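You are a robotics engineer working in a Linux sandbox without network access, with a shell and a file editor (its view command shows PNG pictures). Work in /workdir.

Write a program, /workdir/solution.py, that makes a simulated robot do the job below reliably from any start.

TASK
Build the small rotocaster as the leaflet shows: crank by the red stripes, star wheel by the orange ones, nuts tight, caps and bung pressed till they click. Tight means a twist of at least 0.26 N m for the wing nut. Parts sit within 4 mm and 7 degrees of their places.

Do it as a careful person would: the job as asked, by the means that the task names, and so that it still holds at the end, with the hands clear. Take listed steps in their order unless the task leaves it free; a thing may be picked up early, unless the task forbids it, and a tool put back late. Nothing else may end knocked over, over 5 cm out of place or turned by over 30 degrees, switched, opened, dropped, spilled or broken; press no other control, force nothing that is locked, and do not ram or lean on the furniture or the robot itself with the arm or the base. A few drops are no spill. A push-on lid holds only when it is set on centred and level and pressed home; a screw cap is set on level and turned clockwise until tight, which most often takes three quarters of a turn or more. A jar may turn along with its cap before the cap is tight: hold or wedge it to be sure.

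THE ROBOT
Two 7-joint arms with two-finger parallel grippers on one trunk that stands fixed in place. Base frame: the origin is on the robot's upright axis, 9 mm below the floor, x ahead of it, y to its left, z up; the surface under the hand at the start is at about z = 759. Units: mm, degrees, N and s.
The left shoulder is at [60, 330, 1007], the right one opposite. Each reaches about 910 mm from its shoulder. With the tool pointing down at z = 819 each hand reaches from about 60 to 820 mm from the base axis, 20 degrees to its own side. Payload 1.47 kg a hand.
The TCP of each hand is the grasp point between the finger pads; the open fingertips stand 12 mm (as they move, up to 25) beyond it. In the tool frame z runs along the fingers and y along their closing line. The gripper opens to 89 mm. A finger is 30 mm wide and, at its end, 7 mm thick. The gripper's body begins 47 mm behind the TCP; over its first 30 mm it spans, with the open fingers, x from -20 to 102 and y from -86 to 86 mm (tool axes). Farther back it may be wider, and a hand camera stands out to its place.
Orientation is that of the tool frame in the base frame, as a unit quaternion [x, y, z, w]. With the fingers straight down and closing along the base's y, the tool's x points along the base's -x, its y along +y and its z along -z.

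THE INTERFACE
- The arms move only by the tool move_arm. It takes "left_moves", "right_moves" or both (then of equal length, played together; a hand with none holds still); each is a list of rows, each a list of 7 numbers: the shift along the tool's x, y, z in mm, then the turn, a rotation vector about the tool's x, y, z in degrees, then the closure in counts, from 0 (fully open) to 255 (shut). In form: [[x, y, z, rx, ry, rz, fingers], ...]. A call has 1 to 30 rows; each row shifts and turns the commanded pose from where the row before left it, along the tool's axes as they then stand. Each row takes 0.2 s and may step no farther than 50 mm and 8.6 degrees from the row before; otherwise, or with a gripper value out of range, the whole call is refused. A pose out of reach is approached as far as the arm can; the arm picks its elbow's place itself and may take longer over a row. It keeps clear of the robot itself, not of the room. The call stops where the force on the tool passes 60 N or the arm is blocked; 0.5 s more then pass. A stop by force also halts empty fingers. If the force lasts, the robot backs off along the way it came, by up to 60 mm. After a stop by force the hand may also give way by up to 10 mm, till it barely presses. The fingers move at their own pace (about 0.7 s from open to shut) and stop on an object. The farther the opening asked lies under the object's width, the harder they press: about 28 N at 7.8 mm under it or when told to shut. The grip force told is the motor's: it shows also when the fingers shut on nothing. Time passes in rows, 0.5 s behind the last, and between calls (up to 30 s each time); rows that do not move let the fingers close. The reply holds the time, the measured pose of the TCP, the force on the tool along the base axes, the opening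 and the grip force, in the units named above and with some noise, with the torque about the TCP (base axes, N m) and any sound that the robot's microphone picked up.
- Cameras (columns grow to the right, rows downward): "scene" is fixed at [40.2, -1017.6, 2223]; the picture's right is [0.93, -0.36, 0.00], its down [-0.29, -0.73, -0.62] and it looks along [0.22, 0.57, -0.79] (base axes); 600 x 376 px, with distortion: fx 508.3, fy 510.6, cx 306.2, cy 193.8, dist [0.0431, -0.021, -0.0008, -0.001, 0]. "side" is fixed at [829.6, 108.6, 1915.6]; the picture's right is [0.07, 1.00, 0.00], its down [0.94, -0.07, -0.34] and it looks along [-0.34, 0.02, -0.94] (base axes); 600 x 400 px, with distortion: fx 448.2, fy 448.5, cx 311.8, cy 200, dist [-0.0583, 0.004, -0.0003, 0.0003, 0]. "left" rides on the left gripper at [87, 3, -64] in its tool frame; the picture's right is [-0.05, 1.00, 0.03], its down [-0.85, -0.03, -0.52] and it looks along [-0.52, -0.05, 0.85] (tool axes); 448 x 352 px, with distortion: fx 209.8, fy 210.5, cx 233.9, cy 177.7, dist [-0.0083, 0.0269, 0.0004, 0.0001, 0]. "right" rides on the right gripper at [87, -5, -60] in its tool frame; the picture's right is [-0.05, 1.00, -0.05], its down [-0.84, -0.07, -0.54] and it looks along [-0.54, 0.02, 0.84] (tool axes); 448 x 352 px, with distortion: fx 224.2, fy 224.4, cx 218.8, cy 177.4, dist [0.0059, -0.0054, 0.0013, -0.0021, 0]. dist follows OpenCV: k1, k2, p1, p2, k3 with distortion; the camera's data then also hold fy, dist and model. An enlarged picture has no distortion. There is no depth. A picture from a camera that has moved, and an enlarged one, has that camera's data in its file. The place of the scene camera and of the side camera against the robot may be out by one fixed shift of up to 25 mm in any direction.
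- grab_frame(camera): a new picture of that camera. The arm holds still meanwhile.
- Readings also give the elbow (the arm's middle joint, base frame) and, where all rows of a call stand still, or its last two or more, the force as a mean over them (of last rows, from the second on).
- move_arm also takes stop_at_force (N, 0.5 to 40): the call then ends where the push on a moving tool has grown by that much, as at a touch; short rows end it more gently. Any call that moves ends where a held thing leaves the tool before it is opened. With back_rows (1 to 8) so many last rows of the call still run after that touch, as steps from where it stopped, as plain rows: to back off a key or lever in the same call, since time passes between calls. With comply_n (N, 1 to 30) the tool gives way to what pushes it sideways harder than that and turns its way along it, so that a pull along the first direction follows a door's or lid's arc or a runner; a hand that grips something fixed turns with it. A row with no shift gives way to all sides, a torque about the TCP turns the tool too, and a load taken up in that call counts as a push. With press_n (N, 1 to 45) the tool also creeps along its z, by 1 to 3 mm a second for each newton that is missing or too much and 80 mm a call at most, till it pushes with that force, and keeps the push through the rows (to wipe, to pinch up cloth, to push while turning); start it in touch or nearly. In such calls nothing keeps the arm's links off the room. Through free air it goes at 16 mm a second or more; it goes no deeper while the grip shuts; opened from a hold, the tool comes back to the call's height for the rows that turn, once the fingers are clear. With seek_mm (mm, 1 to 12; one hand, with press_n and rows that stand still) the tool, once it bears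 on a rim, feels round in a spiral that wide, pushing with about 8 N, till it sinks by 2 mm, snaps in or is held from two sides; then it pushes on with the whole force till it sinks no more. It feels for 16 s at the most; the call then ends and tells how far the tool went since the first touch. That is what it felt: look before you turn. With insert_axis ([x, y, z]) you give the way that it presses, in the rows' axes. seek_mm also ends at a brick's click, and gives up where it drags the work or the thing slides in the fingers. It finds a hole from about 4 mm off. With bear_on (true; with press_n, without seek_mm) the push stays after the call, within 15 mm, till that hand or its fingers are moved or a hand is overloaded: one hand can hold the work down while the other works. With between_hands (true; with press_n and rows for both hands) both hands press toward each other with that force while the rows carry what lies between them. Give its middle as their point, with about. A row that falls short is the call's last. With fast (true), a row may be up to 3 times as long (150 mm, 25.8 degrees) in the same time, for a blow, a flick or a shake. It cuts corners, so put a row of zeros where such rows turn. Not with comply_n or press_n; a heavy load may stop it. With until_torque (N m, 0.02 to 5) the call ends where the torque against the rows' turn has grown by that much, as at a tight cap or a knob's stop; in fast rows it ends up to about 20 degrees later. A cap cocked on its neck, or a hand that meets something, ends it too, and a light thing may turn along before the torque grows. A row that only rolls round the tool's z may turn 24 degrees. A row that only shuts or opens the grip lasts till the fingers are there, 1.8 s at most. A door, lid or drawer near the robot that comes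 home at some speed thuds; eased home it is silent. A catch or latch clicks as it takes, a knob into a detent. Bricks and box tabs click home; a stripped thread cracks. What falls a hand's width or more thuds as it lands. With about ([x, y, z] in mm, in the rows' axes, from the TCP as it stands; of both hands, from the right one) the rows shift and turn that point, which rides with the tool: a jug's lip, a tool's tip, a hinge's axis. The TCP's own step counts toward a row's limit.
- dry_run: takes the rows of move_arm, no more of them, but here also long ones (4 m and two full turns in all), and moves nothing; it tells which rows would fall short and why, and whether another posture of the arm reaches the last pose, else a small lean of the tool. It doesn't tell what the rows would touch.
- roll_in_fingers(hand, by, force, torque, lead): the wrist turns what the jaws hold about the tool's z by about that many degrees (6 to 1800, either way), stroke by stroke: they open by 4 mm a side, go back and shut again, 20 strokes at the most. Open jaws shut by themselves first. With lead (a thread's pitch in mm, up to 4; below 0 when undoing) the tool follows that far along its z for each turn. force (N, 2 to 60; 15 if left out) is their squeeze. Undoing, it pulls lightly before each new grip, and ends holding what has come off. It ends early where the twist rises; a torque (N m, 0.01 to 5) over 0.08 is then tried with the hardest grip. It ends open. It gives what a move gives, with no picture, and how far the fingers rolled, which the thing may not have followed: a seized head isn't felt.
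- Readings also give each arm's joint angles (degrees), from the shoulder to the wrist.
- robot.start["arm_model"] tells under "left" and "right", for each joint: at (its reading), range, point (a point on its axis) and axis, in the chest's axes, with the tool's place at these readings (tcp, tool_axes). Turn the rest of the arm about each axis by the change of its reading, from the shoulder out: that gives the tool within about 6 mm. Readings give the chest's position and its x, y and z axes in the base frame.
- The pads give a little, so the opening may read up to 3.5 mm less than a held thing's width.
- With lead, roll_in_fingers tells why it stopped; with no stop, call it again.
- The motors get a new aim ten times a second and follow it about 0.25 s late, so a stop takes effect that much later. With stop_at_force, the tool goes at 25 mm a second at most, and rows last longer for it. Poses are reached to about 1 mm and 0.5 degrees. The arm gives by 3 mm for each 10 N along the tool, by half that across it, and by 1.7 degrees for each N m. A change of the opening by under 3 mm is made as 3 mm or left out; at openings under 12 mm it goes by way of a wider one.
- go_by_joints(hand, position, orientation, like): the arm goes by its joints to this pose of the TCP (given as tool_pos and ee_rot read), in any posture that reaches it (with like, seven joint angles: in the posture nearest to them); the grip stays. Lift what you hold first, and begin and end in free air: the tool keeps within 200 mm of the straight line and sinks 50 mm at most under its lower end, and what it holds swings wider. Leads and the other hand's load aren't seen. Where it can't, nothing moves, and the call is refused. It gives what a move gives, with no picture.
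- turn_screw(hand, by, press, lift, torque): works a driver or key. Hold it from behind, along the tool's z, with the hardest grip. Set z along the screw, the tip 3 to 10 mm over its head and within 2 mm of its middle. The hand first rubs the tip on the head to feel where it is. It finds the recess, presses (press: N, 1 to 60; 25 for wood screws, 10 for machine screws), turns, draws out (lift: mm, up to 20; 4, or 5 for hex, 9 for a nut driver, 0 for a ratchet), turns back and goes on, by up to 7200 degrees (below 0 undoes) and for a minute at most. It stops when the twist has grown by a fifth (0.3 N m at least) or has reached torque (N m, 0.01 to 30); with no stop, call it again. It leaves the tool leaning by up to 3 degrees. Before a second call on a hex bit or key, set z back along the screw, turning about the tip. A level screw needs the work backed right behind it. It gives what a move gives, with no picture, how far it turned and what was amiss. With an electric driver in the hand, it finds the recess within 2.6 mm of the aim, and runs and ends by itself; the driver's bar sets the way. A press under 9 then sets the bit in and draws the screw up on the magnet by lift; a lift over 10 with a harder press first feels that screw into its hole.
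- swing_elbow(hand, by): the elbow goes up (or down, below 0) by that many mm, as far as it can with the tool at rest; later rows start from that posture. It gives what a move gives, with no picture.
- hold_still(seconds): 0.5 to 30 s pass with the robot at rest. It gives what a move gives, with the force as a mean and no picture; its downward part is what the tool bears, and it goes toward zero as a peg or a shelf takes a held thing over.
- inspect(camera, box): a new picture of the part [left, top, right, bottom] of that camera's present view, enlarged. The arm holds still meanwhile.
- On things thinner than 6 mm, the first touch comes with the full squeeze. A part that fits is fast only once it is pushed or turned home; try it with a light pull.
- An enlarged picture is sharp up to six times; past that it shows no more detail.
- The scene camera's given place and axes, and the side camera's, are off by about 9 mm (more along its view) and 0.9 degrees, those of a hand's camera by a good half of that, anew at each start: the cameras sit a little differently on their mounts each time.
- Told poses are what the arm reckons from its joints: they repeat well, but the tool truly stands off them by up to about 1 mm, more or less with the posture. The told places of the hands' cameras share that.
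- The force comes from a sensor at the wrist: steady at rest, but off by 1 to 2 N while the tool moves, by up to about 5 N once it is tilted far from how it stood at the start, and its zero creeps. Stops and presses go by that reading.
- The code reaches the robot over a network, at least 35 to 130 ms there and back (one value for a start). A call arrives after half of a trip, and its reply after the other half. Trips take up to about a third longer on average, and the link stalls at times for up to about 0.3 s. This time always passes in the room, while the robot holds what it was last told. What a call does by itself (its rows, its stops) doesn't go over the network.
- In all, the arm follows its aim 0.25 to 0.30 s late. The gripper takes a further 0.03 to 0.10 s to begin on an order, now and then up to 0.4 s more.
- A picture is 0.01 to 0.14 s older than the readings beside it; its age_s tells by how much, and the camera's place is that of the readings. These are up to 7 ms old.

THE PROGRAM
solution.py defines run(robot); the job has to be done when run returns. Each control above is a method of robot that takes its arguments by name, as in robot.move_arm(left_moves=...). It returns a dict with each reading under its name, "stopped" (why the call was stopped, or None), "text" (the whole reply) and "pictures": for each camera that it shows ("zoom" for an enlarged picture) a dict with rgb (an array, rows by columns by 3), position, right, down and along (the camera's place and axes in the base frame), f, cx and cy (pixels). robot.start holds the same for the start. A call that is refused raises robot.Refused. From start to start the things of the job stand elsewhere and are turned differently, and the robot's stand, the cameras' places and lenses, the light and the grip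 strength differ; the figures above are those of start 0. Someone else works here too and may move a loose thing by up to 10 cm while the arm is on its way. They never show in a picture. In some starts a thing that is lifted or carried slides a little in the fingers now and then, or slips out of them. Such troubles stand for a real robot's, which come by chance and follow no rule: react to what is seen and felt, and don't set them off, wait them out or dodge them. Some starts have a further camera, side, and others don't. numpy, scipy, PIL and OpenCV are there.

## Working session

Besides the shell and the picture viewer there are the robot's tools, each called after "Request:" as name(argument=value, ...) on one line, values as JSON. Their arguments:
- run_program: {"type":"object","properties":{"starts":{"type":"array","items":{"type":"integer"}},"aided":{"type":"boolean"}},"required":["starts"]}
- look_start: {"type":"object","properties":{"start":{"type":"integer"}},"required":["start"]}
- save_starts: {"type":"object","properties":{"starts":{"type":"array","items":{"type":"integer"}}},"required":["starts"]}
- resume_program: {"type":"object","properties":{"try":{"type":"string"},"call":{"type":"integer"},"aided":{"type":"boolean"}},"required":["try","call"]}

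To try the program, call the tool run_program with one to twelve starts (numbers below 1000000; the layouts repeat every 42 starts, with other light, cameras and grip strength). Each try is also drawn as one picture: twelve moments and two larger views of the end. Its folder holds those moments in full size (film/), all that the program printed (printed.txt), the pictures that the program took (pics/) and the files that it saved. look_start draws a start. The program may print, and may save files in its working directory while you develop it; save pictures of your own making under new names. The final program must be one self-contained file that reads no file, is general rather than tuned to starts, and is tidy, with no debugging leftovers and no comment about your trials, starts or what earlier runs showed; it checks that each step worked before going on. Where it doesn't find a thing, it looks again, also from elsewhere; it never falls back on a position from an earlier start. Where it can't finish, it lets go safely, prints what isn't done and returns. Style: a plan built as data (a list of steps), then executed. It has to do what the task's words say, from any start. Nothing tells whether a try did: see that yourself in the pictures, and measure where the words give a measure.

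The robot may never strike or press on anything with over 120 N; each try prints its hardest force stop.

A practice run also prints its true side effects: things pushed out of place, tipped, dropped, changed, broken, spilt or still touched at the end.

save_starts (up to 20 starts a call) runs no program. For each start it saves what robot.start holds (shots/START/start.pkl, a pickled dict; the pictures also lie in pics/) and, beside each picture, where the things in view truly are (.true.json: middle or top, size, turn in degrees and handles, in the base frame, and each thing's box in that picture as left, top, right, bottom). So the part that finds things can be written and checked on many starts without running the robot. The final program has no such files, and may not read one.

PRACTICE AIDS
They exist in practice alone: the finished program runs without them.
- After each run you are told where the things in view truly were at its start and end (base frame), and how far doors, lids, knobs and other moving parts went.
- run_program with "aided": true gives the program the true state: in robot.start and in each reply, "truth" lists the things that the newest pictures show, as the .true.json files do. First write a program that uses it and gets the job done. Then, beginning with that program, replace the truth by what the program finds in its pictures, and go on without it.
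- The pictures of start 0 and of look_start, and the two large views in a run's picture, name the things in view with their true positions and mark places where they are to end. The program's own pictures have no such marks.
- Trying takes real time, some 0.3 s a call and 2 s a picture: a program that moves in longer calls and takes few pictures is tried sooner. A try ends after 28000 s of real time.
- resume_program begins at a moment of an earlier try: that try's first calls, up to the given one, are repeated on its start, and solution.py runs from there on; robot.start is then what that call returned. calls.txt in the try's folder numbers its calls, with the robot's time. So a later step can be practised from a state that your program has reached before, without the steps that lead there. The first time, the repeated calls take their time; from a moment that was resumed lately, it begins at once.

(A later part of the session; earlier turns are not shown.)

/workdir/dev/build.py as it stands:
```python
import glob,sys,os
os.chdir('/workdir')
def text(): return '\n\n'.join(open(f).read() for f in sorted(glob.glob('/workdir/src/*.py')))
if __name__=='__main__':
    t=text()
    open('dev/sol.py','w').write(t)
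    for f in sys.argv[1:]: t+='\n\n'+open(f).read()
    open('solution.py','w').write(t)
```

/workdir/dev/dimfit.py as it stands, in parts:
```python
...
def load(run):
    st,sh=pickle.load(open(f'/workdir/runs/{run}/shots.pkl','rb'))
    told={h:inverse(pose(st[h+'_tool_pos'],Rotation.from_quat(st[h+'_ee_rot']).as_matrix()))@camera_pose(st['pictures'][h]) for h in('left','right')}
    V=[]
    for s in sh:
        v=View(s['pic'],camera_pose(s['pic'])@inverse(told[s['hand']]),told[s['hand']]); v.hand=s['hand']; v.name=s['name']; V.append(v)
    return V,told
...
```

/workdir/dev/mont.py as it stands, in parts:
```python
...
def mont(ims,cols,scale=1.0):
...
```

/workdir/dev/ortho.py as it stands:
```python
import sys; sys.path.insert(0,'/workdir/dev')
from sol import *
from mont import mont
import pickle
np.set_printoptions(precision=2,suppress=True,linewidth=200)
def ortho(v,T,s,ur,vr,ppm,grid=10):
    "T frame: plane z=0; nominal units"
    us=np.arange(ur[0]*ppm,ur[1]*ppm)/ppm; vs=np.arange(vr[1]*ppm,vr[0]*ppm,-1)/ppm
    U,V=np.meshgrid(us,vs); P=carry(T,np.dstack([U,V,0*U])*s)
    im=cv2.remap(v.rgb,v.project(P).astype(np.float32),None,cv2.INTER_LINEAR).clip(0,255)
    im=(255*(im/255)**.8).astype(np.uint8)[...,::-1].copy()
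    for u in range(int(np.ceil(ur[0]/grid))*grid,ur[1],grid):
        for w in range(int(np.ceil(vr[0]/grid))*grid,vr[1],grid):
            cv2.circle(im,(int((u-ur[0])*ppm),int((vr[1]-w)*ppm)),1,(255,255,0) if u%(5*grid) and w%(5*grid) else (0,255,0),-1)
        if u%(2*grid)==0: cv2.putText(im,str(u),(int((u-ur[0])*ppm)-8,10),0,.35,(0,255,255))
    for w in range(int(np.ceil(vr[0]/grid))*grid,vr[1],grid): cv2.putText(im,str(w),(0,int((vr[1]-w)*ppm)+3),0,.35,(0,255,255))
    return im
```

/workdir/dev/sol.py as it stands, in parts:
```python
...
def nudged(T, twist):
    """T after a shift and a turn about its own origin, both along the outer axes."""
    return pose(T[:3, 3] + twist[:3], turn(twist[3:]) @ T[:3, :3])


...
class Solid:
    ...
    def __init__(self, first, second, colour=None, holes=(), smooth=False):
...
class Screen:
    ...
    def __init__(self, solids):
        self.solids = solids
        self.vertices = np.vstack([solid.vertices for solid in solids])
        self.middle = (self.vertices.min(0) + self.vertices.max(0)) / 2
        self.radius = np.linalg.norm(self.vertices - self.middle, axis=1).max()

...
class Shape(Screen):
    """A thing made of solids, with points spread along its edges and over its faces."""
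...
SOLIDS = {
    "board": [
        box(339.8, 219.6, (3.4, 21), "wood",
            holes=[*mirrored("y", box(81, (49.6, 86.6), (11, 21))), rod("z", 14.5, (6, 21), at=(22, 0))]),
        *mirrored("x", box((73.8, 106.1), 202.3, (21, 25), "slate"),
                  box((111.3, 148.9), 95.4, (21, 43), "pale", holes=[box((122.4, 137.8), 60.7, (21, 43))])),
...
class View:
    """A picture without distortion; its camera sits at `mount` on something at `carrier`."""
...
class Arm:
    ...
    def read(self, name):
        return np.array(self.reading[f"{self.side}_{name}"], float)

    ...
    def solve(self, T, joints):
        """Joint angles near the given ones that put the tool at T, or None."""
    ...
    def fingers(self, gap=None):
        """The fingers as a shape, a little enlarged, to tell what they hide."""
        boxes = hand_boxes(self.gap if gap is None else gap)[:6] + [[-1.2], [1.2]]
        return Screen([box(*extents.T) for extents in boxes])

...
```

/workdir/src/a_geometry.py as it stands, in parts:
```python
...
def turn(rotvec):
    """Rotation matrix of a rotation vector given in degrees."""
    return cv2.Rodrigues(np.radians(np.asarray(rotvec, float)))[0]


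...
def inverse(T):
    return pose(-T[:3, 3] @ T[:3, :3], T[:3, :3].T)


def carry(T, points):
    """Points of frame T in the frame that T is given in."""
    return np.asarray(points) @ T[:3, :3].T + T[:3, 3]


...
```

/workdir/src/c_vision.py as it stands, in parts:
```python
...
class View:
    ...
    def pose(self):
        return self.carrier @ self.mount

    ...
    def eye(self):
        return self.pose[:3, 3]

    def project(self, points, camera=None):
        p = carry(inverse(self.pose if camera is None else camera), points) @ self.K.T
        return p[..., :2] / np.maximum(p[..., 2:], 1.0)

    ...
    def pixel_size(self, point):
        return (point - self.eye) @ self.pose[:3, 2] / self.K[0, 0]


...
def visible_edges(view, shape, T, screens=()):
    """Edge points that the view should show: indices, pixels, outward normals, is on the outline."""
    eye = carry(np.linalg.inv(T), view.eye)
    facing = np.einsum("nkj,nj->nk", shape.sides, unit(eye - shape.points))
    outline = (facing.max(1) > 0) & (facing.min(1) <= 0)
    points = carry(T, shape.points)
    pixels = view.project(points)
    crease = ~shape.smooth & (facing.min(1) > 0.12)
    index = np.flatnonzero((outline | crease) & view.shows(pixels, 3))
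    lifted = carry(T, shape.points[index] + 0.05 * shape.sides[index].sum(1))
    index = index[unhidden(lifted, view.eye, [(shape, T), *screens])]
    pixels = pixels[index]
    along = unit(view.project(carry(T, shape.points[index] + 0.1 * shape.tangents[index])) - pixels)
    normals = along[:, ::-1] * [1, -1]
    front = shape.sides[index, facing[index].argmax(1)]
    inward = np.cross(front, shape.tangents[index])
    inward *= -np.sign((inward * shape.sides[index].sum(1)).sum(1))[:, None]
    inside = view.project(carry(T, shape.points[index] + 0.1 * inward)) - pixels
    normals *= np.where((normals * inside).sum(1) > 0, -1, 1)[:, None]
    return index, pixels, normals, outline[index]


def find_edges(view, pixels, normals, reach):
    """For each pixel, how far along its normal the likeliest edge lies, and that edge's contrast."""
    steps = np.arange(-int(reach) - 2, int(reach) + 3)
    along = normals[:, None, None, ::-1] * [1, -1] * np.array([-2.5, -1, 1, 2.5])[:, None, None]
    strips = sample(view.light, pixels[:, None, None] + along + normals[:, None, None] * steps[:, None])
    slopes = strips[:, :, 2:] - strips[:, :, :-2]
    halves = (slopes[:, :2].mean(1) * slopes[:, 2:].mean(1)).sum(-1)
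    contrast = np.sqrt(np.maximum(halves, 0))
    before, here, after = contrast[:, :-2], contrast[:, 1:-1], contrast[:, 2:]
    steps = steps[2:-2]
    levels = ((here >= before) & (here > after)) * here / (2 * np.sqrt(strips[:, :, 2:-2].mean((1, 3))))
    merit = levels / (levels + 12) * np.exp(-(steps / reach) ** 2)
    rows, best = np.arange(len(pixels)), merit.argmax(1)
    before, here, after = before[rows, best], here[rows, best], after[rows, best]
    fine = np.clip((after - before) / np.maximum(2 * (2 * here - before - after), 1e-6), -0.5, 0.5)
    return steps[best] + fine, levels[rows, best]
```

```bash
cd /workdir && cat dev/dimfit.py dev/mont.py dev/lib0.py; ls runs/008_start1 runs/008_start1/pics | head -60
```

```text
import sys; sys.path.insert(0,'/workdir/dev')
from ortho import *
from types import SimpleNamespace as NS
def load(run):
    st,sh=pickle.load(open(f'/workdir/runs/{run}/shots.pkl','rb'))
    told={h:inverse(pose(st[h+'_tool_pos'],Rotation.from_quat(st[h+'_ee_rot']).as_matrix()))@camera_pose(st['pictures'][h]) for h in('left','right')}
    V=[]
    for s in sh:
        v=View(s['pic'],camera_pose(s['pic'])@inverse(told[s['hand']]),told[s['hand']]); v.hand=s['hand']; v.name=s['name']; V.append(v)
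    return V,told
def ends(solids):
    e=[x[:2] for s in solids for x in s.edges()]
    return np.array(e)
def dimfit(model,d,free,V,T,s,posefree=(0,1,5),mounts=False,sfree=False,reaches=(12,8,6,4,3,3,2,2),viewfree=0,screens=lambda v:(),sig=3,pp=False):
    d=dict(d); free=free.split() if isinstance(free,str) else free; d0=dict(d)
    hands=sorted({v.hand for v in V}) if mounts else []
    c0=[v.carrier.copy() for v in V]; voff=np.zeros((len(V),3))
    for reach in reaches:
        sh=Shape(model(NS(**d)),s); M=[]
        for v in V:
            i,px,n,o=visible_edges(v,sh,T,screens(v)); off,c=find_edges(v,px,n,reach); k=c>3
            M.append((i[k],(px+n*off[:,None])[k],n[k],np.minimum(c[k]/15,1)))
        nf=len(free); N=nf+len(posefree)+1+6*len(hands)+(3*len(V) if viewfree else 0)
        E0=ends(model(NS(**d)))
        def unpack(x):
            dd=dict(d)
            for k,xx in zip(free,x): dd[k]+=xx
            tw=np.zeros(6); tw[list(posefree)]=x[nf:nf+len(posefree)]; o=nf+len(posefree)
            return dd,nudged(T,tw),s*(1+x[o]*.01*sfree),{h:x[o+1+6*j:o+7+6*j] for j,h in enumerate(hands)},(x[-3*len(V):].reshape(-1,3) if viewfree else 0*voff)
        def res(x):
            dd,TT,ss,mm,vo=unpack(x); E=(ends(model(NS(**dd))) if np.any(x[:nf]) else E0)[sh.index]
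            P=carry(TT,ss*(E[:,0]+sh.share[:,None]*(E[:,1]-E[:,0])))
            return np.concatenate([((v.project(P[i],shifted(v.carrier,o)@nudged(v.mount,mm.get(v.hand,np.zeros(6))))-t)*n).sum(1) for v,o,(i,t,n,w) in zip(V,vo,M)])
        r=res(np.zeros(N)); J=np.array([(res(np.eye(N)[j]*1e-4)-r)/1e-4 for j in range(N)]).T
        w0=np.concatenate([m[3] for m in M]); x=np.zeros(N)
        pri=np.full(N,1e-3); pri[:nf]=1/sig**2; x0=np.zeros(N); x0[:nf]=[d0[k]-d[k] for k in free]
        if viewfree: pri[-3*len(V):]=4/viewfree**2; x0[-3*len(V):]=-voff.ravel()
        for it in range(8):
            w=w0/(1+((r+J@x)/max(.5,reach/(2+it)))**2)**2
            H=J.T@(J*w[:,None])+np.diag(pri); x=np.linalg.solve(H,-J.T@(w*r)+pri*x0)
        d,T,s,mm,vo=unpack(x); voff+=vo
        for v,o in zip(V,vo): v.mount=nudged(v.mount,mm.get(v.hand,np.zeros(6))); v.carrier=shifted(v.carrier,o)
    sd=np.sqrt(np.diag(np.linalg.inv(H)))
    print('med res',np.median(np.abs(r+J@x)).round(2),'n',len(r),'s',round(s,4),'T',T[:3,3],rotvec(T))
    print(', '.join(f'{k}={d[k]:.2f}'+('?' if e>.4 else '') for k,e in zip(free,sd)))
    if viewfree: print('view offs rms',voff.std(0),np.abs(voff).max())
    return d,T,s
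def overlay(v,sh,T,screens=(),k=1):
    im=cv2.resize(v.rgb.clip(0,255).astype(np.uint8)[...,::-1],None,fx=k,fy=k,interpolation=cv2.INTER_CUBIC)
    i,px,n,o=visible_edges(v,sh,T,screens)
    for p,oo in zip((px+.5)*k-.5,o): im[int(round(p[1])),int(round(p[0]))]=(0,255,0) if oo else (255,255,0)
    return im[::-1,::-1].copy()
import sys,cv2,numpy as np
def mont(ims,cols,scale=1.0):
    ims=[cv2.resize(i,None,fx=scale,fy=scale,interpolation=cv2.INTER_CUBIC if scale>1 else cv2.INTER_AREA) if scale!=1 else i for i in ims]
    h=max(i.shape[0] for i in ims);w=max(i.shape[1] for i in ims)
    rows=(len(ims)+cols-1)//cols
    o=np.zeros((rows*h,cols*w,3),np.uint8)
    for k,i in enumerate(ims):
        if i.ndim==2: i=np.dstack([i]*3)
        o[k//cols*h:k//cols*h+i.shape[0],k%cols*w:k%cols*w+i.shape[1]]=i
    return o
if __name__=='__main__':
    out,cols,scale=sys.argv[1],int(sys.argv[2]),float(sys.argv[3])
    ims=[]
    for f in sys.argv[4:]:
        i=cv2.imread(f)
        cv2.putText(i,f.split('/')[-1][:-4] if 'shots' not in f else f.split('/')[1],(2,12),0,0.45,(0,255,255),1)
        ims.append(i)
    cv2.imwrite(out,mont(ims,cols,scale))
import numpy as np, cv2, json, pickle, os
from scipy.spatial.transform import Rotation as Rot
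def Rz(a): return Rot.from_euler('z',a,degrees=True).as_matrix()
def Ry(a): return Rot.from_euler('y',a,degrees=True).as_matrix()
def Rx(a): return Rot.from_euler('x',a,degrees=True).as_matrix()
DOWN=np.diag([-1.,1,-1])
class Bot:
    def __init__(s,robot):
        s.r=robot; s.last=robot.start; s.grip={'left':0,'right':0}; s.truth=robot.start.get('truth')
        s.cmd={h:s.pose(h) for h in('left','right')}
    def pose(s,h): return np.array(s.last[h+'_tool_pos'],float),Rot.from_quat(s.last[h+'_ee_rot']).as_matrix()
    def go(s,h,p=None,R=None,grip=None,step=40,ang=8,**kw):
        p0,R0=s.pose(h)
        p=p0 if p is None else np.array(p,float); R=R0 if R is None else R
        if grip is not None: s.grip[h]=grip
        rv=Rot.from_matrix(R0.T@R).as_rotvec()
        n=int(max(1,np.ceil(np.linalg.norm(p-p0)/step),np.ceil(np.degrees(np.linalg.norm(rv))/ang)))
        rows=[]
        for i in range(n):
            Ri=R0@Rot.from_rotvec(rv*i/n).as_matrix()
            rows.append([float(v) for v in list(Ri.T@(p-p0)/n)+list(np.degrees(rv)/n)]+[s.grip[h]])
        for i in range(0,n,30):
            s.last=s.r.move_arm(**{h+'_moves':rows[i:i+30]},**kw)
            if s.last['stopped']: print('STOP',s.last['stopped']); break
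        return s.last
    def frame(s,c): return s.r.grab_frame(camera=c)['pictures'][c]
    def zoom(s,c,P,z,pic=None):
        pic=pic or s.frame(c)
        H,W=pic['rgb'].shape[:2]
        u,v=proj(pic,P); w,h=W/z/2,H/z/2
        u=np.clip(u,w,W-w); v=np.clip(v,h,H-h)
        r=s.r.inspect(camera=c,box=[int(u-w),int(v-h),int(u+w),int(v+h)])
        s.truth=r.get('truth')
        return r['pictures']['zoom']
def proj(pic,P):
    d=np.asarray(P,float)-pic['position']
    z=d@pic['along']
    return np.stack([pic['cx']+pic['f']*(d@pic['right'])/z,pic['cy']+pic.get('fy',pic['f'])*(d@pic['down'])/z],-1)
runs/008_start1:
calls.txt
film
film.png
pics
printed.txt
solution.py
views.pkl

runs/008_start1/pics:
000_left.json
000_left.png
000_right.json
000_right.png
000_scene.json
000_scene.png
000_side.json
000_side.png
005_left.json
005_left.png
008_left.json
008_left.png
010_left.json
010_left.png
013_zoom.json
013_zoom.png
015_zoom.json
015_zoom.png
018_zoom.json
018_zoom.png
021_zoom.json
021_zoom.png
023_zoom.json
023_zoom.png
027_right.json
027_right.png
028_zoom.json
028_zoom.png
029_zoom.json
029_zoom.png
030_zoom.json
030_zoom.png
031_zoom.json
031_zoom.png
034_right.json
034_right.png
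035_zoom.json
035_zoom.png
036_zoom.json
036_zoom.png
037_zoom.json
037_zoom.png
038_zoom.json
038_zoom.png
040_right.json
040_right.png
041_zoom.json
041_zoom.png
042_zoom.json
042_zoom.png
```

View /workdir/dev/leaf.png

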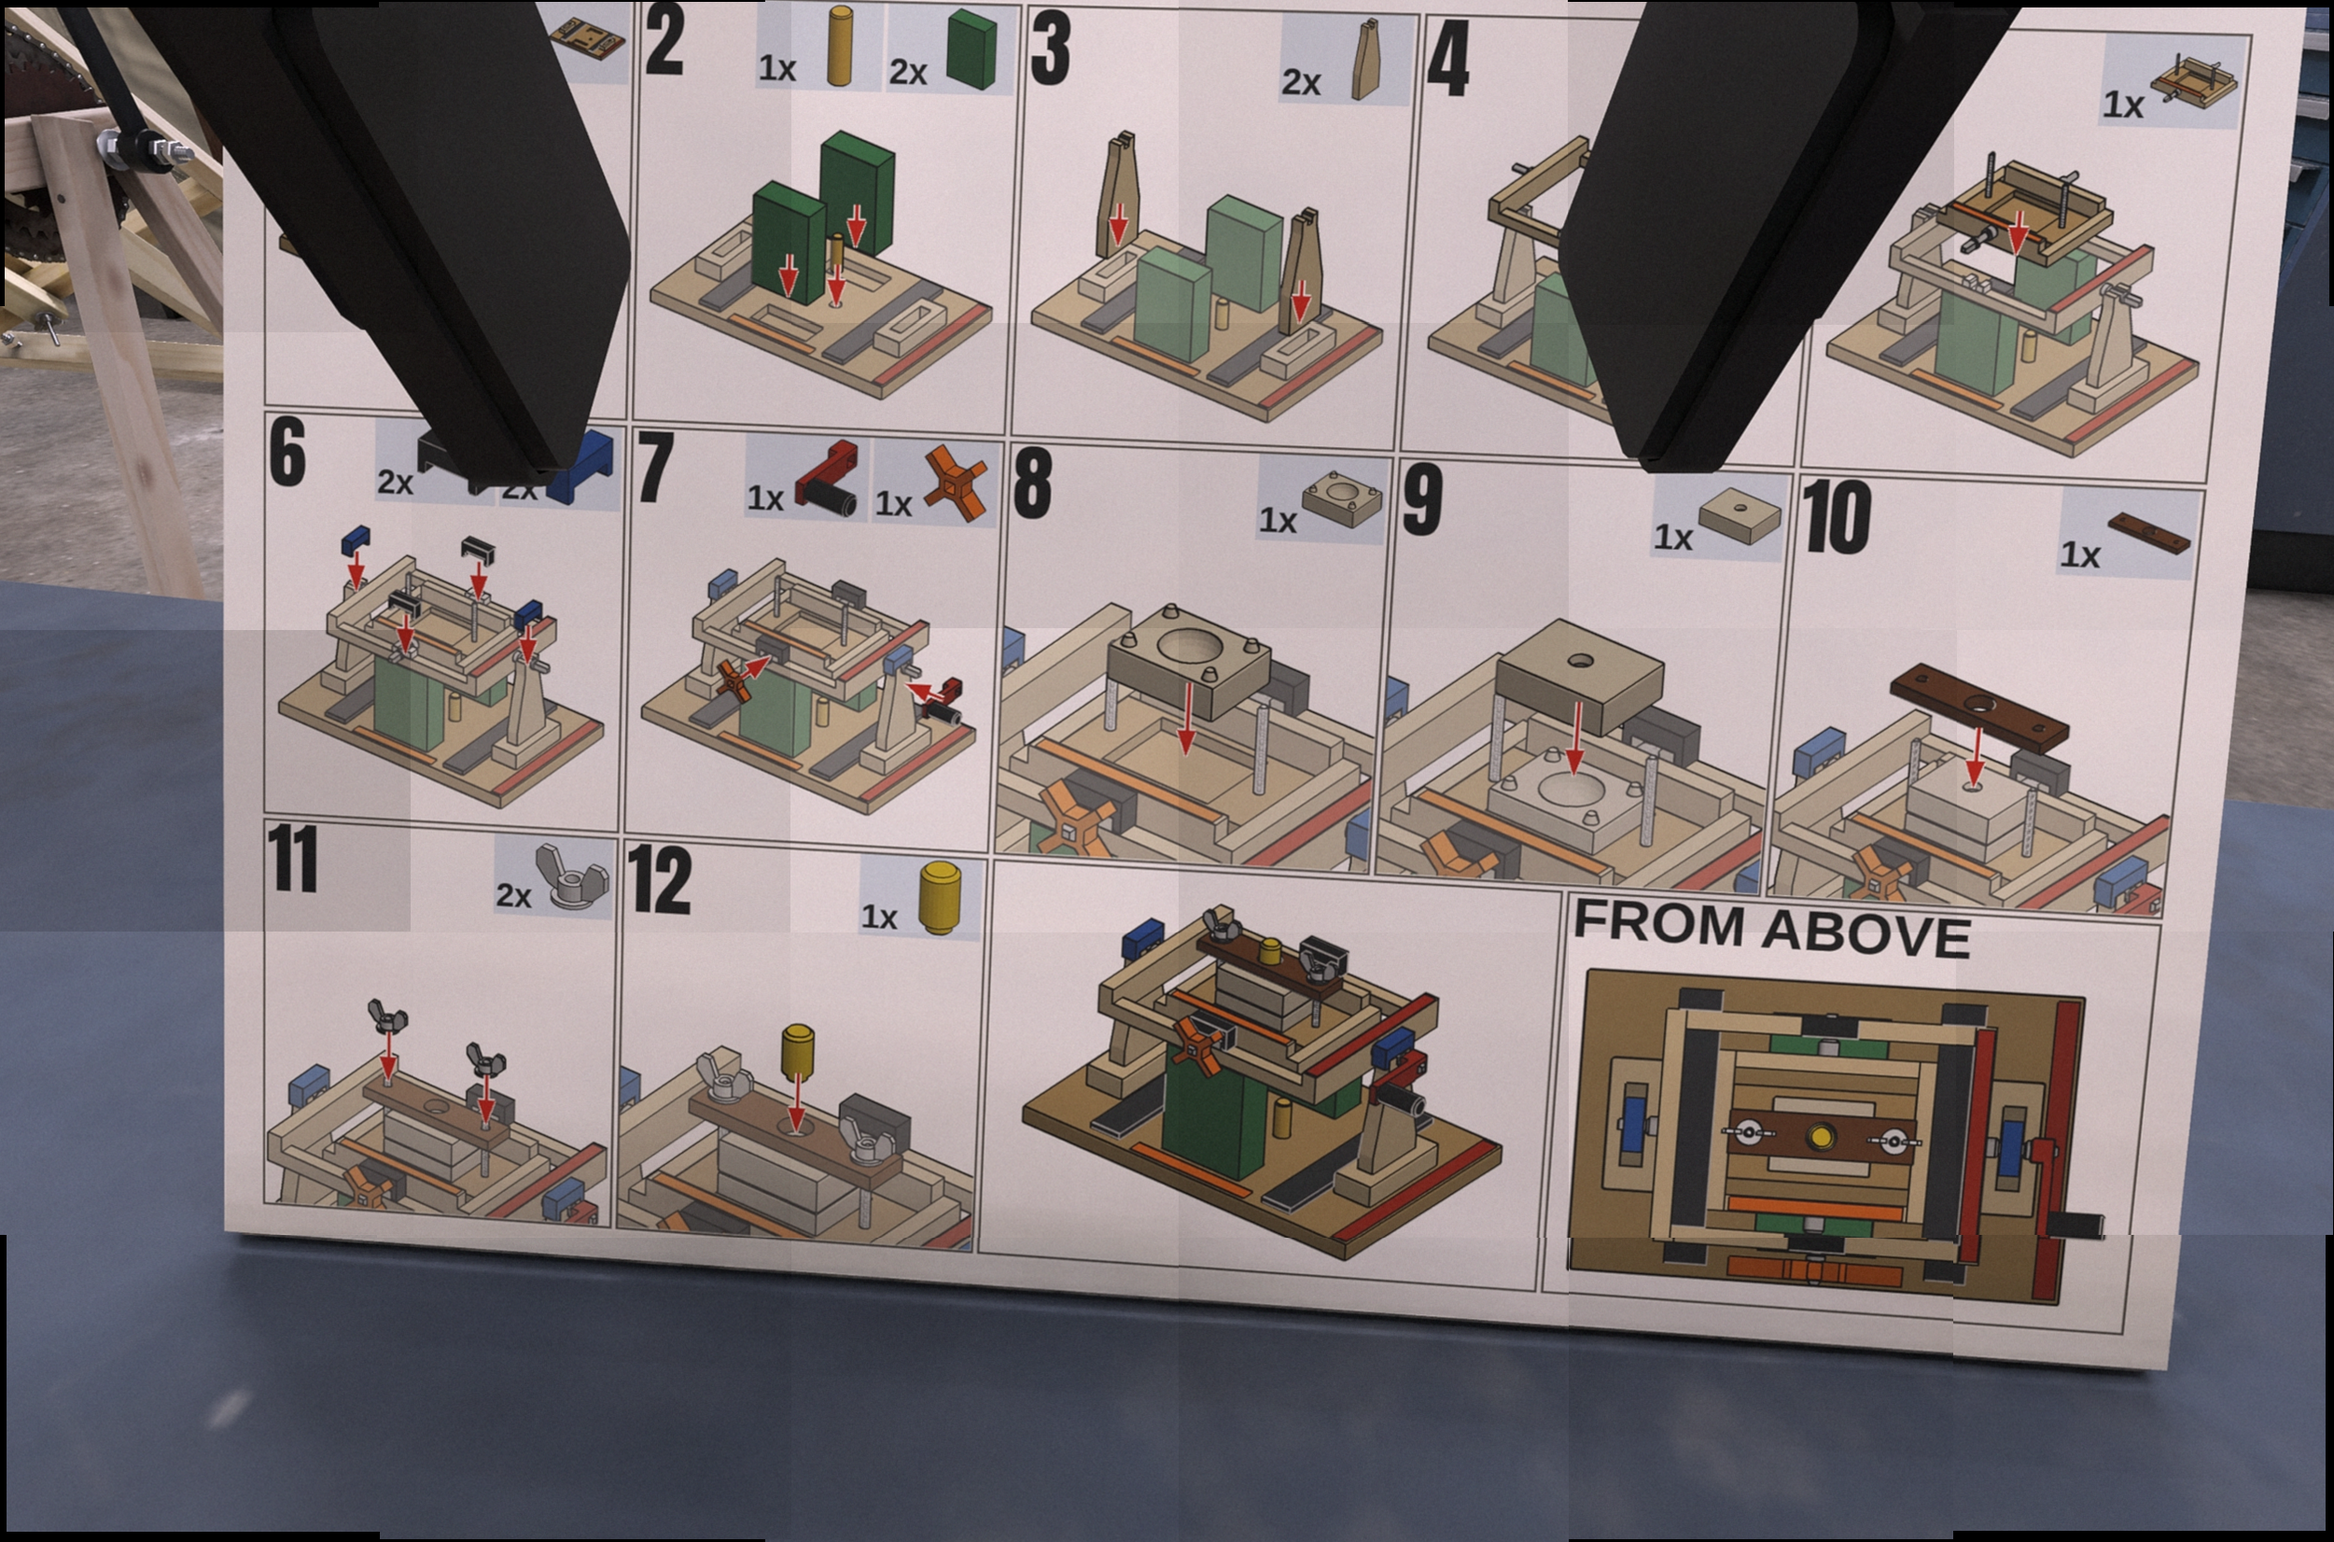

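```bash
cd /workdir && cat > dev/tmp.py <<'E'
import sys; sys.path.insert(0,'dev')
from mont import *; import pickle
ims=[]
for k in(1,2,7,13):
    V=pickle.load(open(f'runs/008_start{k}/views.pkl','rb'))
    ims+=[v['rgb'][::-1,::-1,::-1] for v in V if v['name']=='wide']
    print(k,[v['rgb'].shape for v in V][:12])
cv2.imwrite('pics/a.png',mont(ims[:14],4))
V=pickle.load(open(f'runs/008_start2/views.pkl','rb'))
cv2.imwrite('pics/b.png',mont([v['rgb'][::-1,::-1,::-1] for v in V if v['name']=='tile'],4))
E
python3 dev/tmp.py
```

```text
1 [(352, 448, 3), (352, 448, 3), (352, 448, 3), (352, 448, 3), (352, 448, 3), (352, 448, 3), (352, 448, 3), (352, 448, 3), (352, 448, 3), (352, 448, 3), (352, 448, 3), (352, 448, 3)]
2 [(352, 448, 3), (352, 448, 3), (352, 448, 3), (352, 448, 3), (352, 448, 3), (352, 448, 3), (352, 448, 3), (352, 448, 3), (352, 448, 3), (352, 448, 3), (352, 448, 3), (352, 448, 3)]
7 [(352, 448, 3), (352, 448, 3), (352, 448, 3), (352, 448, 3), (352, 448, 3), (352, 448, 3), (352, 448, 3), (352, 448, 3), (352, 448, 3), (352, 448, 3), (352, 448, 3), (352, 448, 3)]
13 [(352, 448, 3), (352, 448, 3), (352, 448, 3), (352, 448, 3), (352, 448, 3), (352, 448, 3), (352, 448, 3), (352, 448, 3), (352, 448, 3), (352, 448, 3), (352, 448, 3), (352, 448, 3)]
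```

View /workdir/pics/a.png

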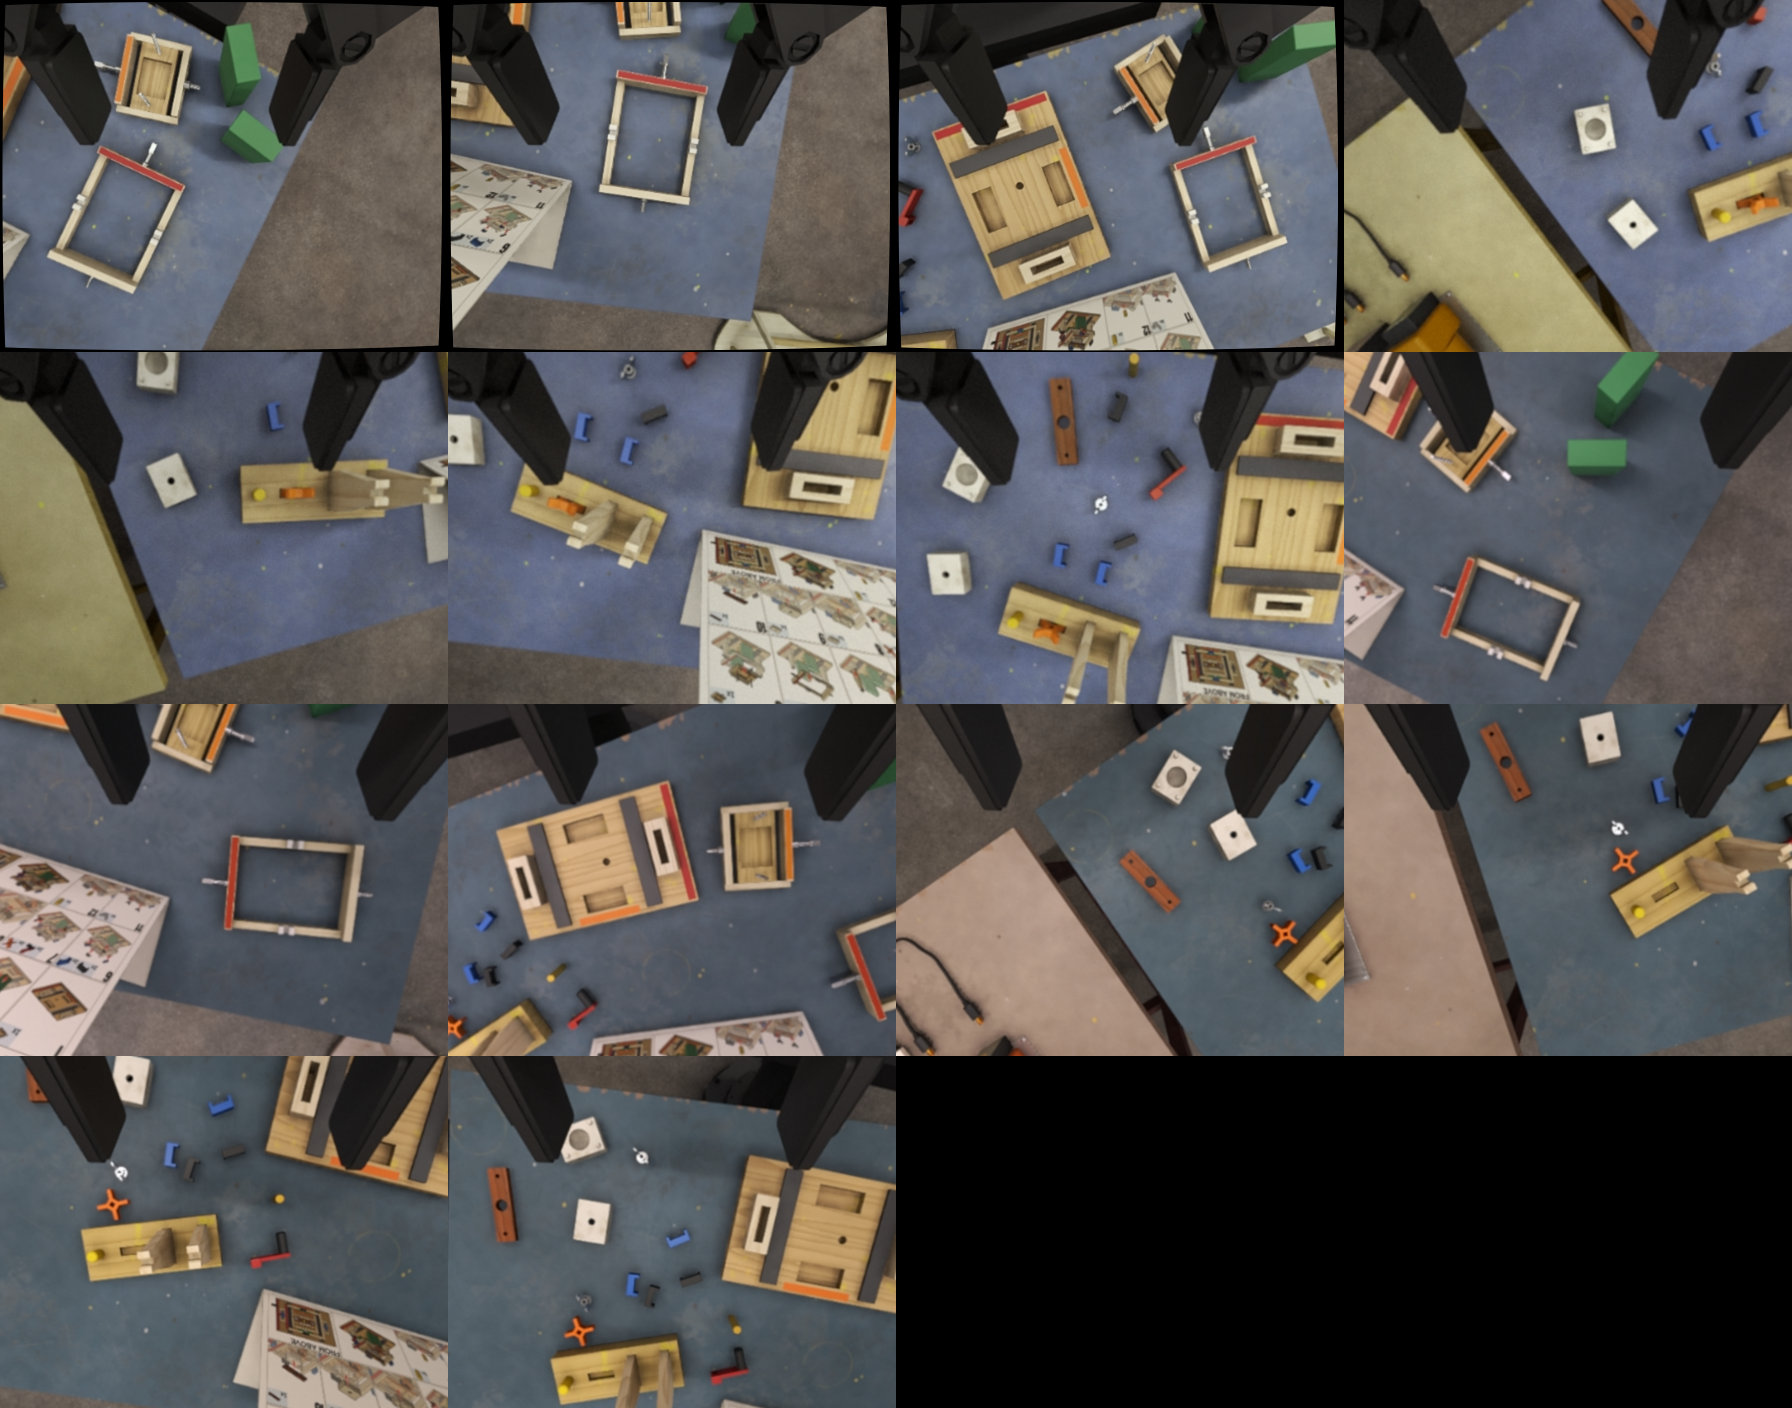

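```bash
cd /workdir && cat >> src/c_vision.py <<'E'


def adjust(shape, views, model, spread, screens, slack):
    """Finds the numbers x for which the shape's edges lie best on those in the pictures.

    model(x) gives the shape's pose and each view's camera mount; x is expected within `spread` of zero,
    the edges within `slack` mm of where x = 0 puts them.
    """
    x = np.zeros(len(spread))
    for narrowing in (1, 0.7, 0.4, 0.2, 0.1):
        T, mounts = model(x)
        matches, weights, tolerances = [], [], []
        for view, mount in zip(views, mounts):
            view.mount = mount
            index, pixels, normals, _ = visible_edges(view, shape, T, screens)
            grain = max(view.pixel_size(carry(T, shape.middle)), 0.02)
            reach = np.clip(max(slack * narrowing, 0.6) / grain, 2, 30)
            offsets, contrast = find_edges(view, pixels, normals, reach)
            matches.append((view, shape.points[index], pixels + normals * offsets[:, None], normals))
            noise = np.hypot(0.35, 0.15 / grain)
            weights.append(np.clip((contrast - 2) / 10, 0, 1) * min(1, 40 / (len(index) + 1)) / noise ** 2)
            tolerances.append(np.tile([2 * noise, reach], (len(index), 1)))
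        weights, tolerances = np.concatenate(weights), np.vstack(tolerances)

        def misses(x):
            T, mounts = model(x)
            return np.concatenate([((view.project(carry(T, points), view.carrier @ mount) - found) * normals).sum(1)
                                   for (view, points, found, normals), mount in zip(matches, mounts)])

        miss, step = misses(x), np.zeros(len(x))
        J = np.array([(misses(x + nudge) - miss) * 1e3 for nudge in np.diag(spread) * 1e-3]).T
        for k in range(1, 9):
            tolerance = (tolerances / [1, k]).max(1)
            w = weights / (1 + ((miss + J @ step) / tolerance) ** 2) ** 2
            step = -np.linalg.solve(J.T @ (J * w[:, None]) + np.eye(len(x)), J.T @ (w * miss) + x / spread)
        x = x + step * spread
    return x


def fit(shape, T, views, spread, screens=(), slack=4.0, axes=np.eye(3), pivot=None):
    """The pose near T that suits the pictures; spread bounds its shift and turn along the given axes."""
    frame = pose(carry(T, shape.middle) if pivot is None else pivot, axes)
    within = inverse(frame) @ T

    def model(x):
        return frame @ pose(x[:3], turn(x[3:])) @ within, [view.mount for view in views]

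    return model(adjust(shape, views, model, np.array(spread, float), screens, slack))[0]


def support(shape, T, views, screens=()):
    """The share of the shape's visible edges that the pictures do show in their place."""
    borne, total = 0.0, 3.0
    for view in views:
        _, pixels, normals, outline = visible_edges(view, shape, T, screens)
        tolerance = np.hypot(0.9, 0.4 / max(view.pixel_size(carry(T, shape.middle)), 0.05))
        offsets, contrast = find_edges(view, pixels, normals, 2 * tolerance)
        weights = np.where(outline, 1.0, 0.5)
        borne += weights @ (np.clip((contrast - 1) / 3, 0, 1) / (1 + (offsets / tolerance) ** 4))
        total += weights.sum()
    return borne / total
E
python3 - <<'E'
import re
p='/workdir/src/c_vision.py'; t=open(p).read()
t=t.replace("[(shape, T), *screens])]","[(shape, T), *view.screens, *screens])]")
t=t.replace('''    steps = np.arange(-int(reach) - 2, int(reach) + 3)
''','''    if not len(pixels):
        return np.zeros((2, 0))
    steps = np.arange(-int(reach) - 2, int(reach) + 3)
''')
open(p,'w').write(t)
E
python3 dev/build.py; python3 -c "
import json,pickle
t=json.load(open('shots/1/pics/000_scene.true.json')); print(str(t)[:900])
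print([x['name'] for x in (t if isinstance(t,list) else t['things'])])
s=pickle.load(open('shots/1/start.pkl','rb')); print(s['arm_model']['left']['range'],s['arm_model']['right']['range'])
"; ls shots/1/pics
```

```text
{'time_s': 0.0, 'things': [{'name': 'caster base board', 'centre': [493.0, 49.0, 780.0], 'size': [366.0, 237.0, 46.0], 'yaw': -176.0, 'tilt': 0, 'foot_top_z': [757.0, 803.0], 'box': [238, 173, 342, 232]}, {'name': 'upright', 'centre': [761.0, -223.0, 842.0], 'size': [65.0, 16.0, 153.0], 'yaw': 167.0, 'tilt': 0, 'foot_top_z': [766.0, 918.0], 'box': [376, 176, 393, 210]}, {'name': 'frame rest', 'centre': [283.0, 529.0, 821.0], 'size': [86.0, 39.0, 128.0], 'yaw': -141.0, 'tilt': 0, 'foot_top_z': [757.0, 885.0], 'box': [177, 128, 199, 165]}, {'name': 'upright', 'centre': [747.0, -286.0, 842.0], 'size': [65.0, 16.0, 153.0], 'yaw': 167.0, 'tilt': 0, 'foot_top_z': [766.0, 918.0], 'box': [384, 186, 402, 220]}, {'name': 'frame rest', 'centre': [384.0, 608.0, 821.0], 'size': [86.0, 39.0, 128.0], 'yaw': 81.0, 'tilt': 0, 'foot_top_z': [757.0, 885.0], 'box': [195, 116, 212, 150]}, {'name': 'striker p
['caster base board', 'upright', 'frame rest', 'upright', 'frame rest', 'striker peg', 'outer frame', 'inner frame', 'star wheel', 'crank', 'lower mould half', 'upper mould half', 'clamp batten', 'black bearing cap', 'black bearing cap', 'blue bearing cap']
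[[-175.0, 175.0], [-116.0, 118.0], [-175.0, 175.0], [-3.0, 181.0], [-175.0, 175.0], [-95.0, 178.0], [-175.0, 175.0]] [[-175.0, 175.0], [-116.0, 118.0], [-175.0, 175.0], [-3.0, 181.0], [-175.0, 175.0], [-95.0, 178.0], [-175.0, 175.0]]
000_left.json
000_left.png
000_left.true.json
000_right.json
000_right.png
000_right.true.json
000_scene.json
000_scene.png
000_scene.true.json
000_side.json
000_side.png
000_side.true.json
```

```bash
cd /workdir && cat > dev/off.py <<'E'
import sys; sys.path.insert(0,'/workdir/dev')
from sol import *
from mont import mont
import pickle,json,glob,time
np.set_printoptions(precision=2,suppress=True,linewidth=170)
NAMES={'caster base board':'board','frame rest':'rest','striker peg':'peg','lower mould half':'lower mould','upper mould half':'upper mould','clamp batten':'batten','black bearing cap':'black cap','blue bearing cap':'blue cap'}
def mkview(d):
    v=View.__new__(View); K=d['K']
    View.__init__(v,dict(f=K[0,0],fy=K[1,1],cx=K[0,2]+.5,cy=K[1,2]+.5,rgb=d['rgb']),d['carrier'],d['mount'])
    v.side=d['side']; v.name=d.get('name'); v.screens=[(Arm.fingers(None,d.get('gap',88.8)),v.carrier)]
    return v
def truth(k):
    out=[]
    for f in sorted(glob.glob(f'/workdir/shots/{k}/pics/*.true.json')):
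        for t in json.load(open(f))['things']:
            if not any(t['centre']==u['centre'] for u in out): t['name']=NAMES.get(t['name'],t['name']); out.append(t)
    return out
def overlay(v,items,k=1,screens=None):
    im=cv2.resize(v.rgb.clip(0,255).astype(np.uint8)[...,::-1],None,fx=k,fy=k,interpolation=cv2.INTER_CUBIC)
    for sh,T in items:
        i,px,n,o=visible_edges(v,sh,T,[x for x in items if x[1] is not T] if screens is None else screens)
        for p,oo in zip((px+.5)*k-.5,o): im[int(round(p[1])),int(round(p[0]))]=(0,255,0) if oo else (255,255,0)
    return im[::-1,::-1].copy()
E
cat > dev/tmp.py <<'E'
from off import *
for k in(1,2,7,13):
    D=pickle.load(open(f'runs/008_start{k}/views.pkl','rb'))
    V=[mkview(d) for d in D]; tr=truth(k); b=[t for t in tr if t['name']=='board'][0]
    s0=b['size'][0]/340; T0=pose([*b['centre'][:2],b['foot_top_z'][0]],turn(Z*b['yaw']))
    sh=Shape(SOLIDS['board'],1)
    for side in('left','right'):
        t=time.time()
        C=[v for v in V if v.side==side and v.name=='calib']; told=C[0].mount
        def model(x): return nudged(T0,[*x[:3],0,0,x[3]])@np.diag([s0+x[4]]*3+[1]),[nudged(told,x[5:])]*len(C)
        x=adjust(sh,C,model,np.array([10,10,10,3,.05,6,6,6,.7,.7,.7]),[],14)
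        T,m=model(x)
        for v in V:
            if v.side==side: v.mount=m[0]
        print(k,side,x,round(s0+x[4],4),round(support(sh,T,C),2),round(time.time()-t,1))
    for d,v in zip(D,V): d['cal']=v.mount
    pickle.dump((D,s0+x[4],T[2,3]),open(f'runs/008_start{k}/cal.pkl','wb'))
E
python3 dev/tmp.py
```

```text
1 left [ 0.8  -0.74  0.3  -0.28  0.    1.89 -3.3  -0.99  0.32 -0.05 -0.55] 1.0766 0.99 0.1
1 right [  1.18  -1.11  -0.81  -0.35   0.     0.84  -0.83 -11.92  -0.64  -0.48   0.21] 1.0772 0.99 0.1
2 left [ 0.08 -0.    0.01 -0.61 -0.01 -3.25  6.7  12.31  0.17  0.17  0.28] 0.9746 0.99 0.1
2 right [-0.05  0.1  -0.94 -0.73  0.01 -4.64 -3.43  7.45  0.19 -0.23  0.09] 0.9891 0.98 0.1
7 left [ 0.88  1.04  0.26 -0.07  0.    5.44 -7.02 -6.5  -0.54 -0.07 -0.03] 0.9395 0.98 0.1
7 right [ 0.58 -0.02  0.14 -0.35  0.    3.18 -1.73 -6.86  0.3  -0.3  -0.6 ] 0.9416 0.99 0.1
13 left [ 0.54 -0.45  0.25 -0.01 -0.   -3.44  2.    7.52 -0.41  0.45  0.34] 1.0344 0.99 0.1
13 right [ 0.66 -0.18 -0.89 -0.51  0.01 -4.15  1.65 -0.45 -0.54  0.71  0.7 ] 1.0532 0.94 0.1
```

```bash
cd /workdir && cat > dev/tmp.py <<'E'
from off import *
ims=[]
for k in(1,2,7,13):
    D=pickle.load(open(f'runs/008_start{k}/views.pkl','rb'))
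    V=[mkview(d) for d in D]; tr=truth(k); b=[t for t in tr if t['name']=='board'][0]
    s0=b['size'][0]/340; T0=pose([*b['centre'][:2],b['foot_top_z'][0]],turn(Z*b['yaw'])); print(b)
    sh=Shape(SOLIDS['board'],1)
    for side in('left','right'):
        t=time.time()
        C=[v for v in V if v.side==side and v.name=='calib']; told=C[0].mount
        x0=np.zeros(11)
        for rep in range(3):
            def model(x): x=x+x0; return nudged(T0,[*x[:3],0,0,x[3]])@np.diag([s0+x[4]]*3+[1]),[nudged(told,x[5:])]*len(C)
            x0=x0+adjust(sh,C,model,np.array([10,10,10,3,.05,6,6,6,.7,.7,.7]),[],14 if rep==0 else 3)
        T,m=model(0*x0)
        r=[]
        for v in C:
            i,px,n,o=visible_edges(v,sh,T); off,c=find_edges(v,px,n,3); r.append([np.median(np.abs(off)),np.median(off[o])])
            if k==13: ims.append(overlay(v,[(sh,T)]))
        print(k,side,x0,round(s0+x0[4],4),round(support(sh,T,C),2),np.array(r).T.ravel())
cv2.imwrite('pics/a.png',mont(ims,4))
E
python3 dev/tmp.py; cat runs/008_start13/pics/000_right.json; cat runs/008_start13/pics/028_zoom.json
```

```text
{'name': 'board', 'centre': [493.0, 49.0, 780.0], 'size': [366.0, 237.0, 46.0], 'yaw': -176.0, 'tilt': 0, 'foot_top_z': [757.0, 803.0], 'box': [61, -9, 260, 211]}
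1 left [ 0.8  -0.74  0.3  -0.25  0.    1.9  -3.34 -1.06  0.32 -0.05 -0.58] 1.0768 0.99 [0.12 0.09 0.13 0.09 0.12 0.07 0.12 0.03 0.17 0.16]
1 right [  1.19  -1.1   -0.83  -0.35   0.     0.87  -0.87 -12.05  -0.65  -0.47   0.21] 1.0776 0.99 [0.15 0.13 0.2  0.15 0.17 0.13 0.23 0.26 0.1  0.04]
{'name': 'board', 'centre': [466.0, 22.0, 764.0], 'size': [334.0, 216.0, 42.0], 'yaw': 92.0, 'tilt': 0, 'foot_top_z': [743.0, 785.0], 'box': [40, 67, 263, 198]}
2 left [ 0.09  0.01  0.08 -0.62 -0.01 -3.39  6.75 13.01  0.18  0.16  0.29] 0.9723 0.99 [0.11 0.09 0.17 0.1  0.13 0.07 0.12 0.09 0.15 0.06]
2 right [-0.05  0.09 -0.9  -0.74  0.01 -4.67 -3.42  7.62  0.19 -0.24  0.09] 0.9884 0.98 [0.13 0.09 0.12 0.14 0.12 0.18 0.11 0.03 0.03 0.19]
{'name': 'board', 'centre': [583.0, 183.0, 763.0], 'size': [319.0, 207.0, 40.0], 'yaw': 11.0, 'tilt': 0, 'foot_top_z': [743.0, 784.0], 'box': [149, 54, 287, 215]}
7 left [ 0.89  1.04  0.22 -0.06  0.    5.52 -7.12 -6.69 -0.56 -0.08 -0.03] 0.9402 0.98 [0.16 0.1  0.11 0.18 0.09 0.   0.02 0.07 0.24 0.05]
7 right [ 0.58 -0.01  0.15 -0.34  0.    3.2  -1.73 -6.91  0.3  -0.3  -0.61] 0.9418 0.99 [0.08 0.1  0.09 0.08 0.05 0.08 0.01 0.06 0.08 0.09]
{'name': 'board', 'centre': [621.0, 60.0, 769.0], 'size': [353.0, 228.0, 45.0], 'yaw': 95.0, 'tilt': 0, 'foot_top_z': [747.0, 792.0], 'box': [78, 182, 275, 292]}
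13 left [ 0.54 -0.45  0.25 -0.02 -0.   -3.47  2.01  7.53 -0.41  0.45  0.34] 1.0343 0.99 [ 0.11  0.06  0.15  0.09  0.09 -0.04  0.11  0.14  0.04  0.05]
13 right [ 0.66 -0.18 -0.88 -0.51  0.01 -4.19  1.64 -0.45 -0.54  0.72  0.7 ] 1.0532 0.94 [ 0.19  0.16  0.11  0.15  0.14 -0.04  0.05  0.03  0.12  0.27]
{"position": [310.6, -238.0, 1126.6], "right": [0.0081, 0.9992, 0.0393], "down": [0.8224, -0.029, 0.5682], "along": [0.5689, 0.0277, -0.822], "f": 203.8, "cx": 237.4, "cy": 178.1, "fy": 204.4, "dist": [-0.0223, 0.0035, -0.0009, -0.0016, 0], "model": "radial", "age_s": 0.034}{"position": [469.9, -560.2, 1190.1], "right": [-0.5199, -0.8539, 0.0258], "down": [-0.8534, 0.5178, -0.0592], "along": [0.0371, -0.0528, -0.9979], "f": 460.1, "cx": 455.0, "cy": 410.2, "age_s": 0.03}
```

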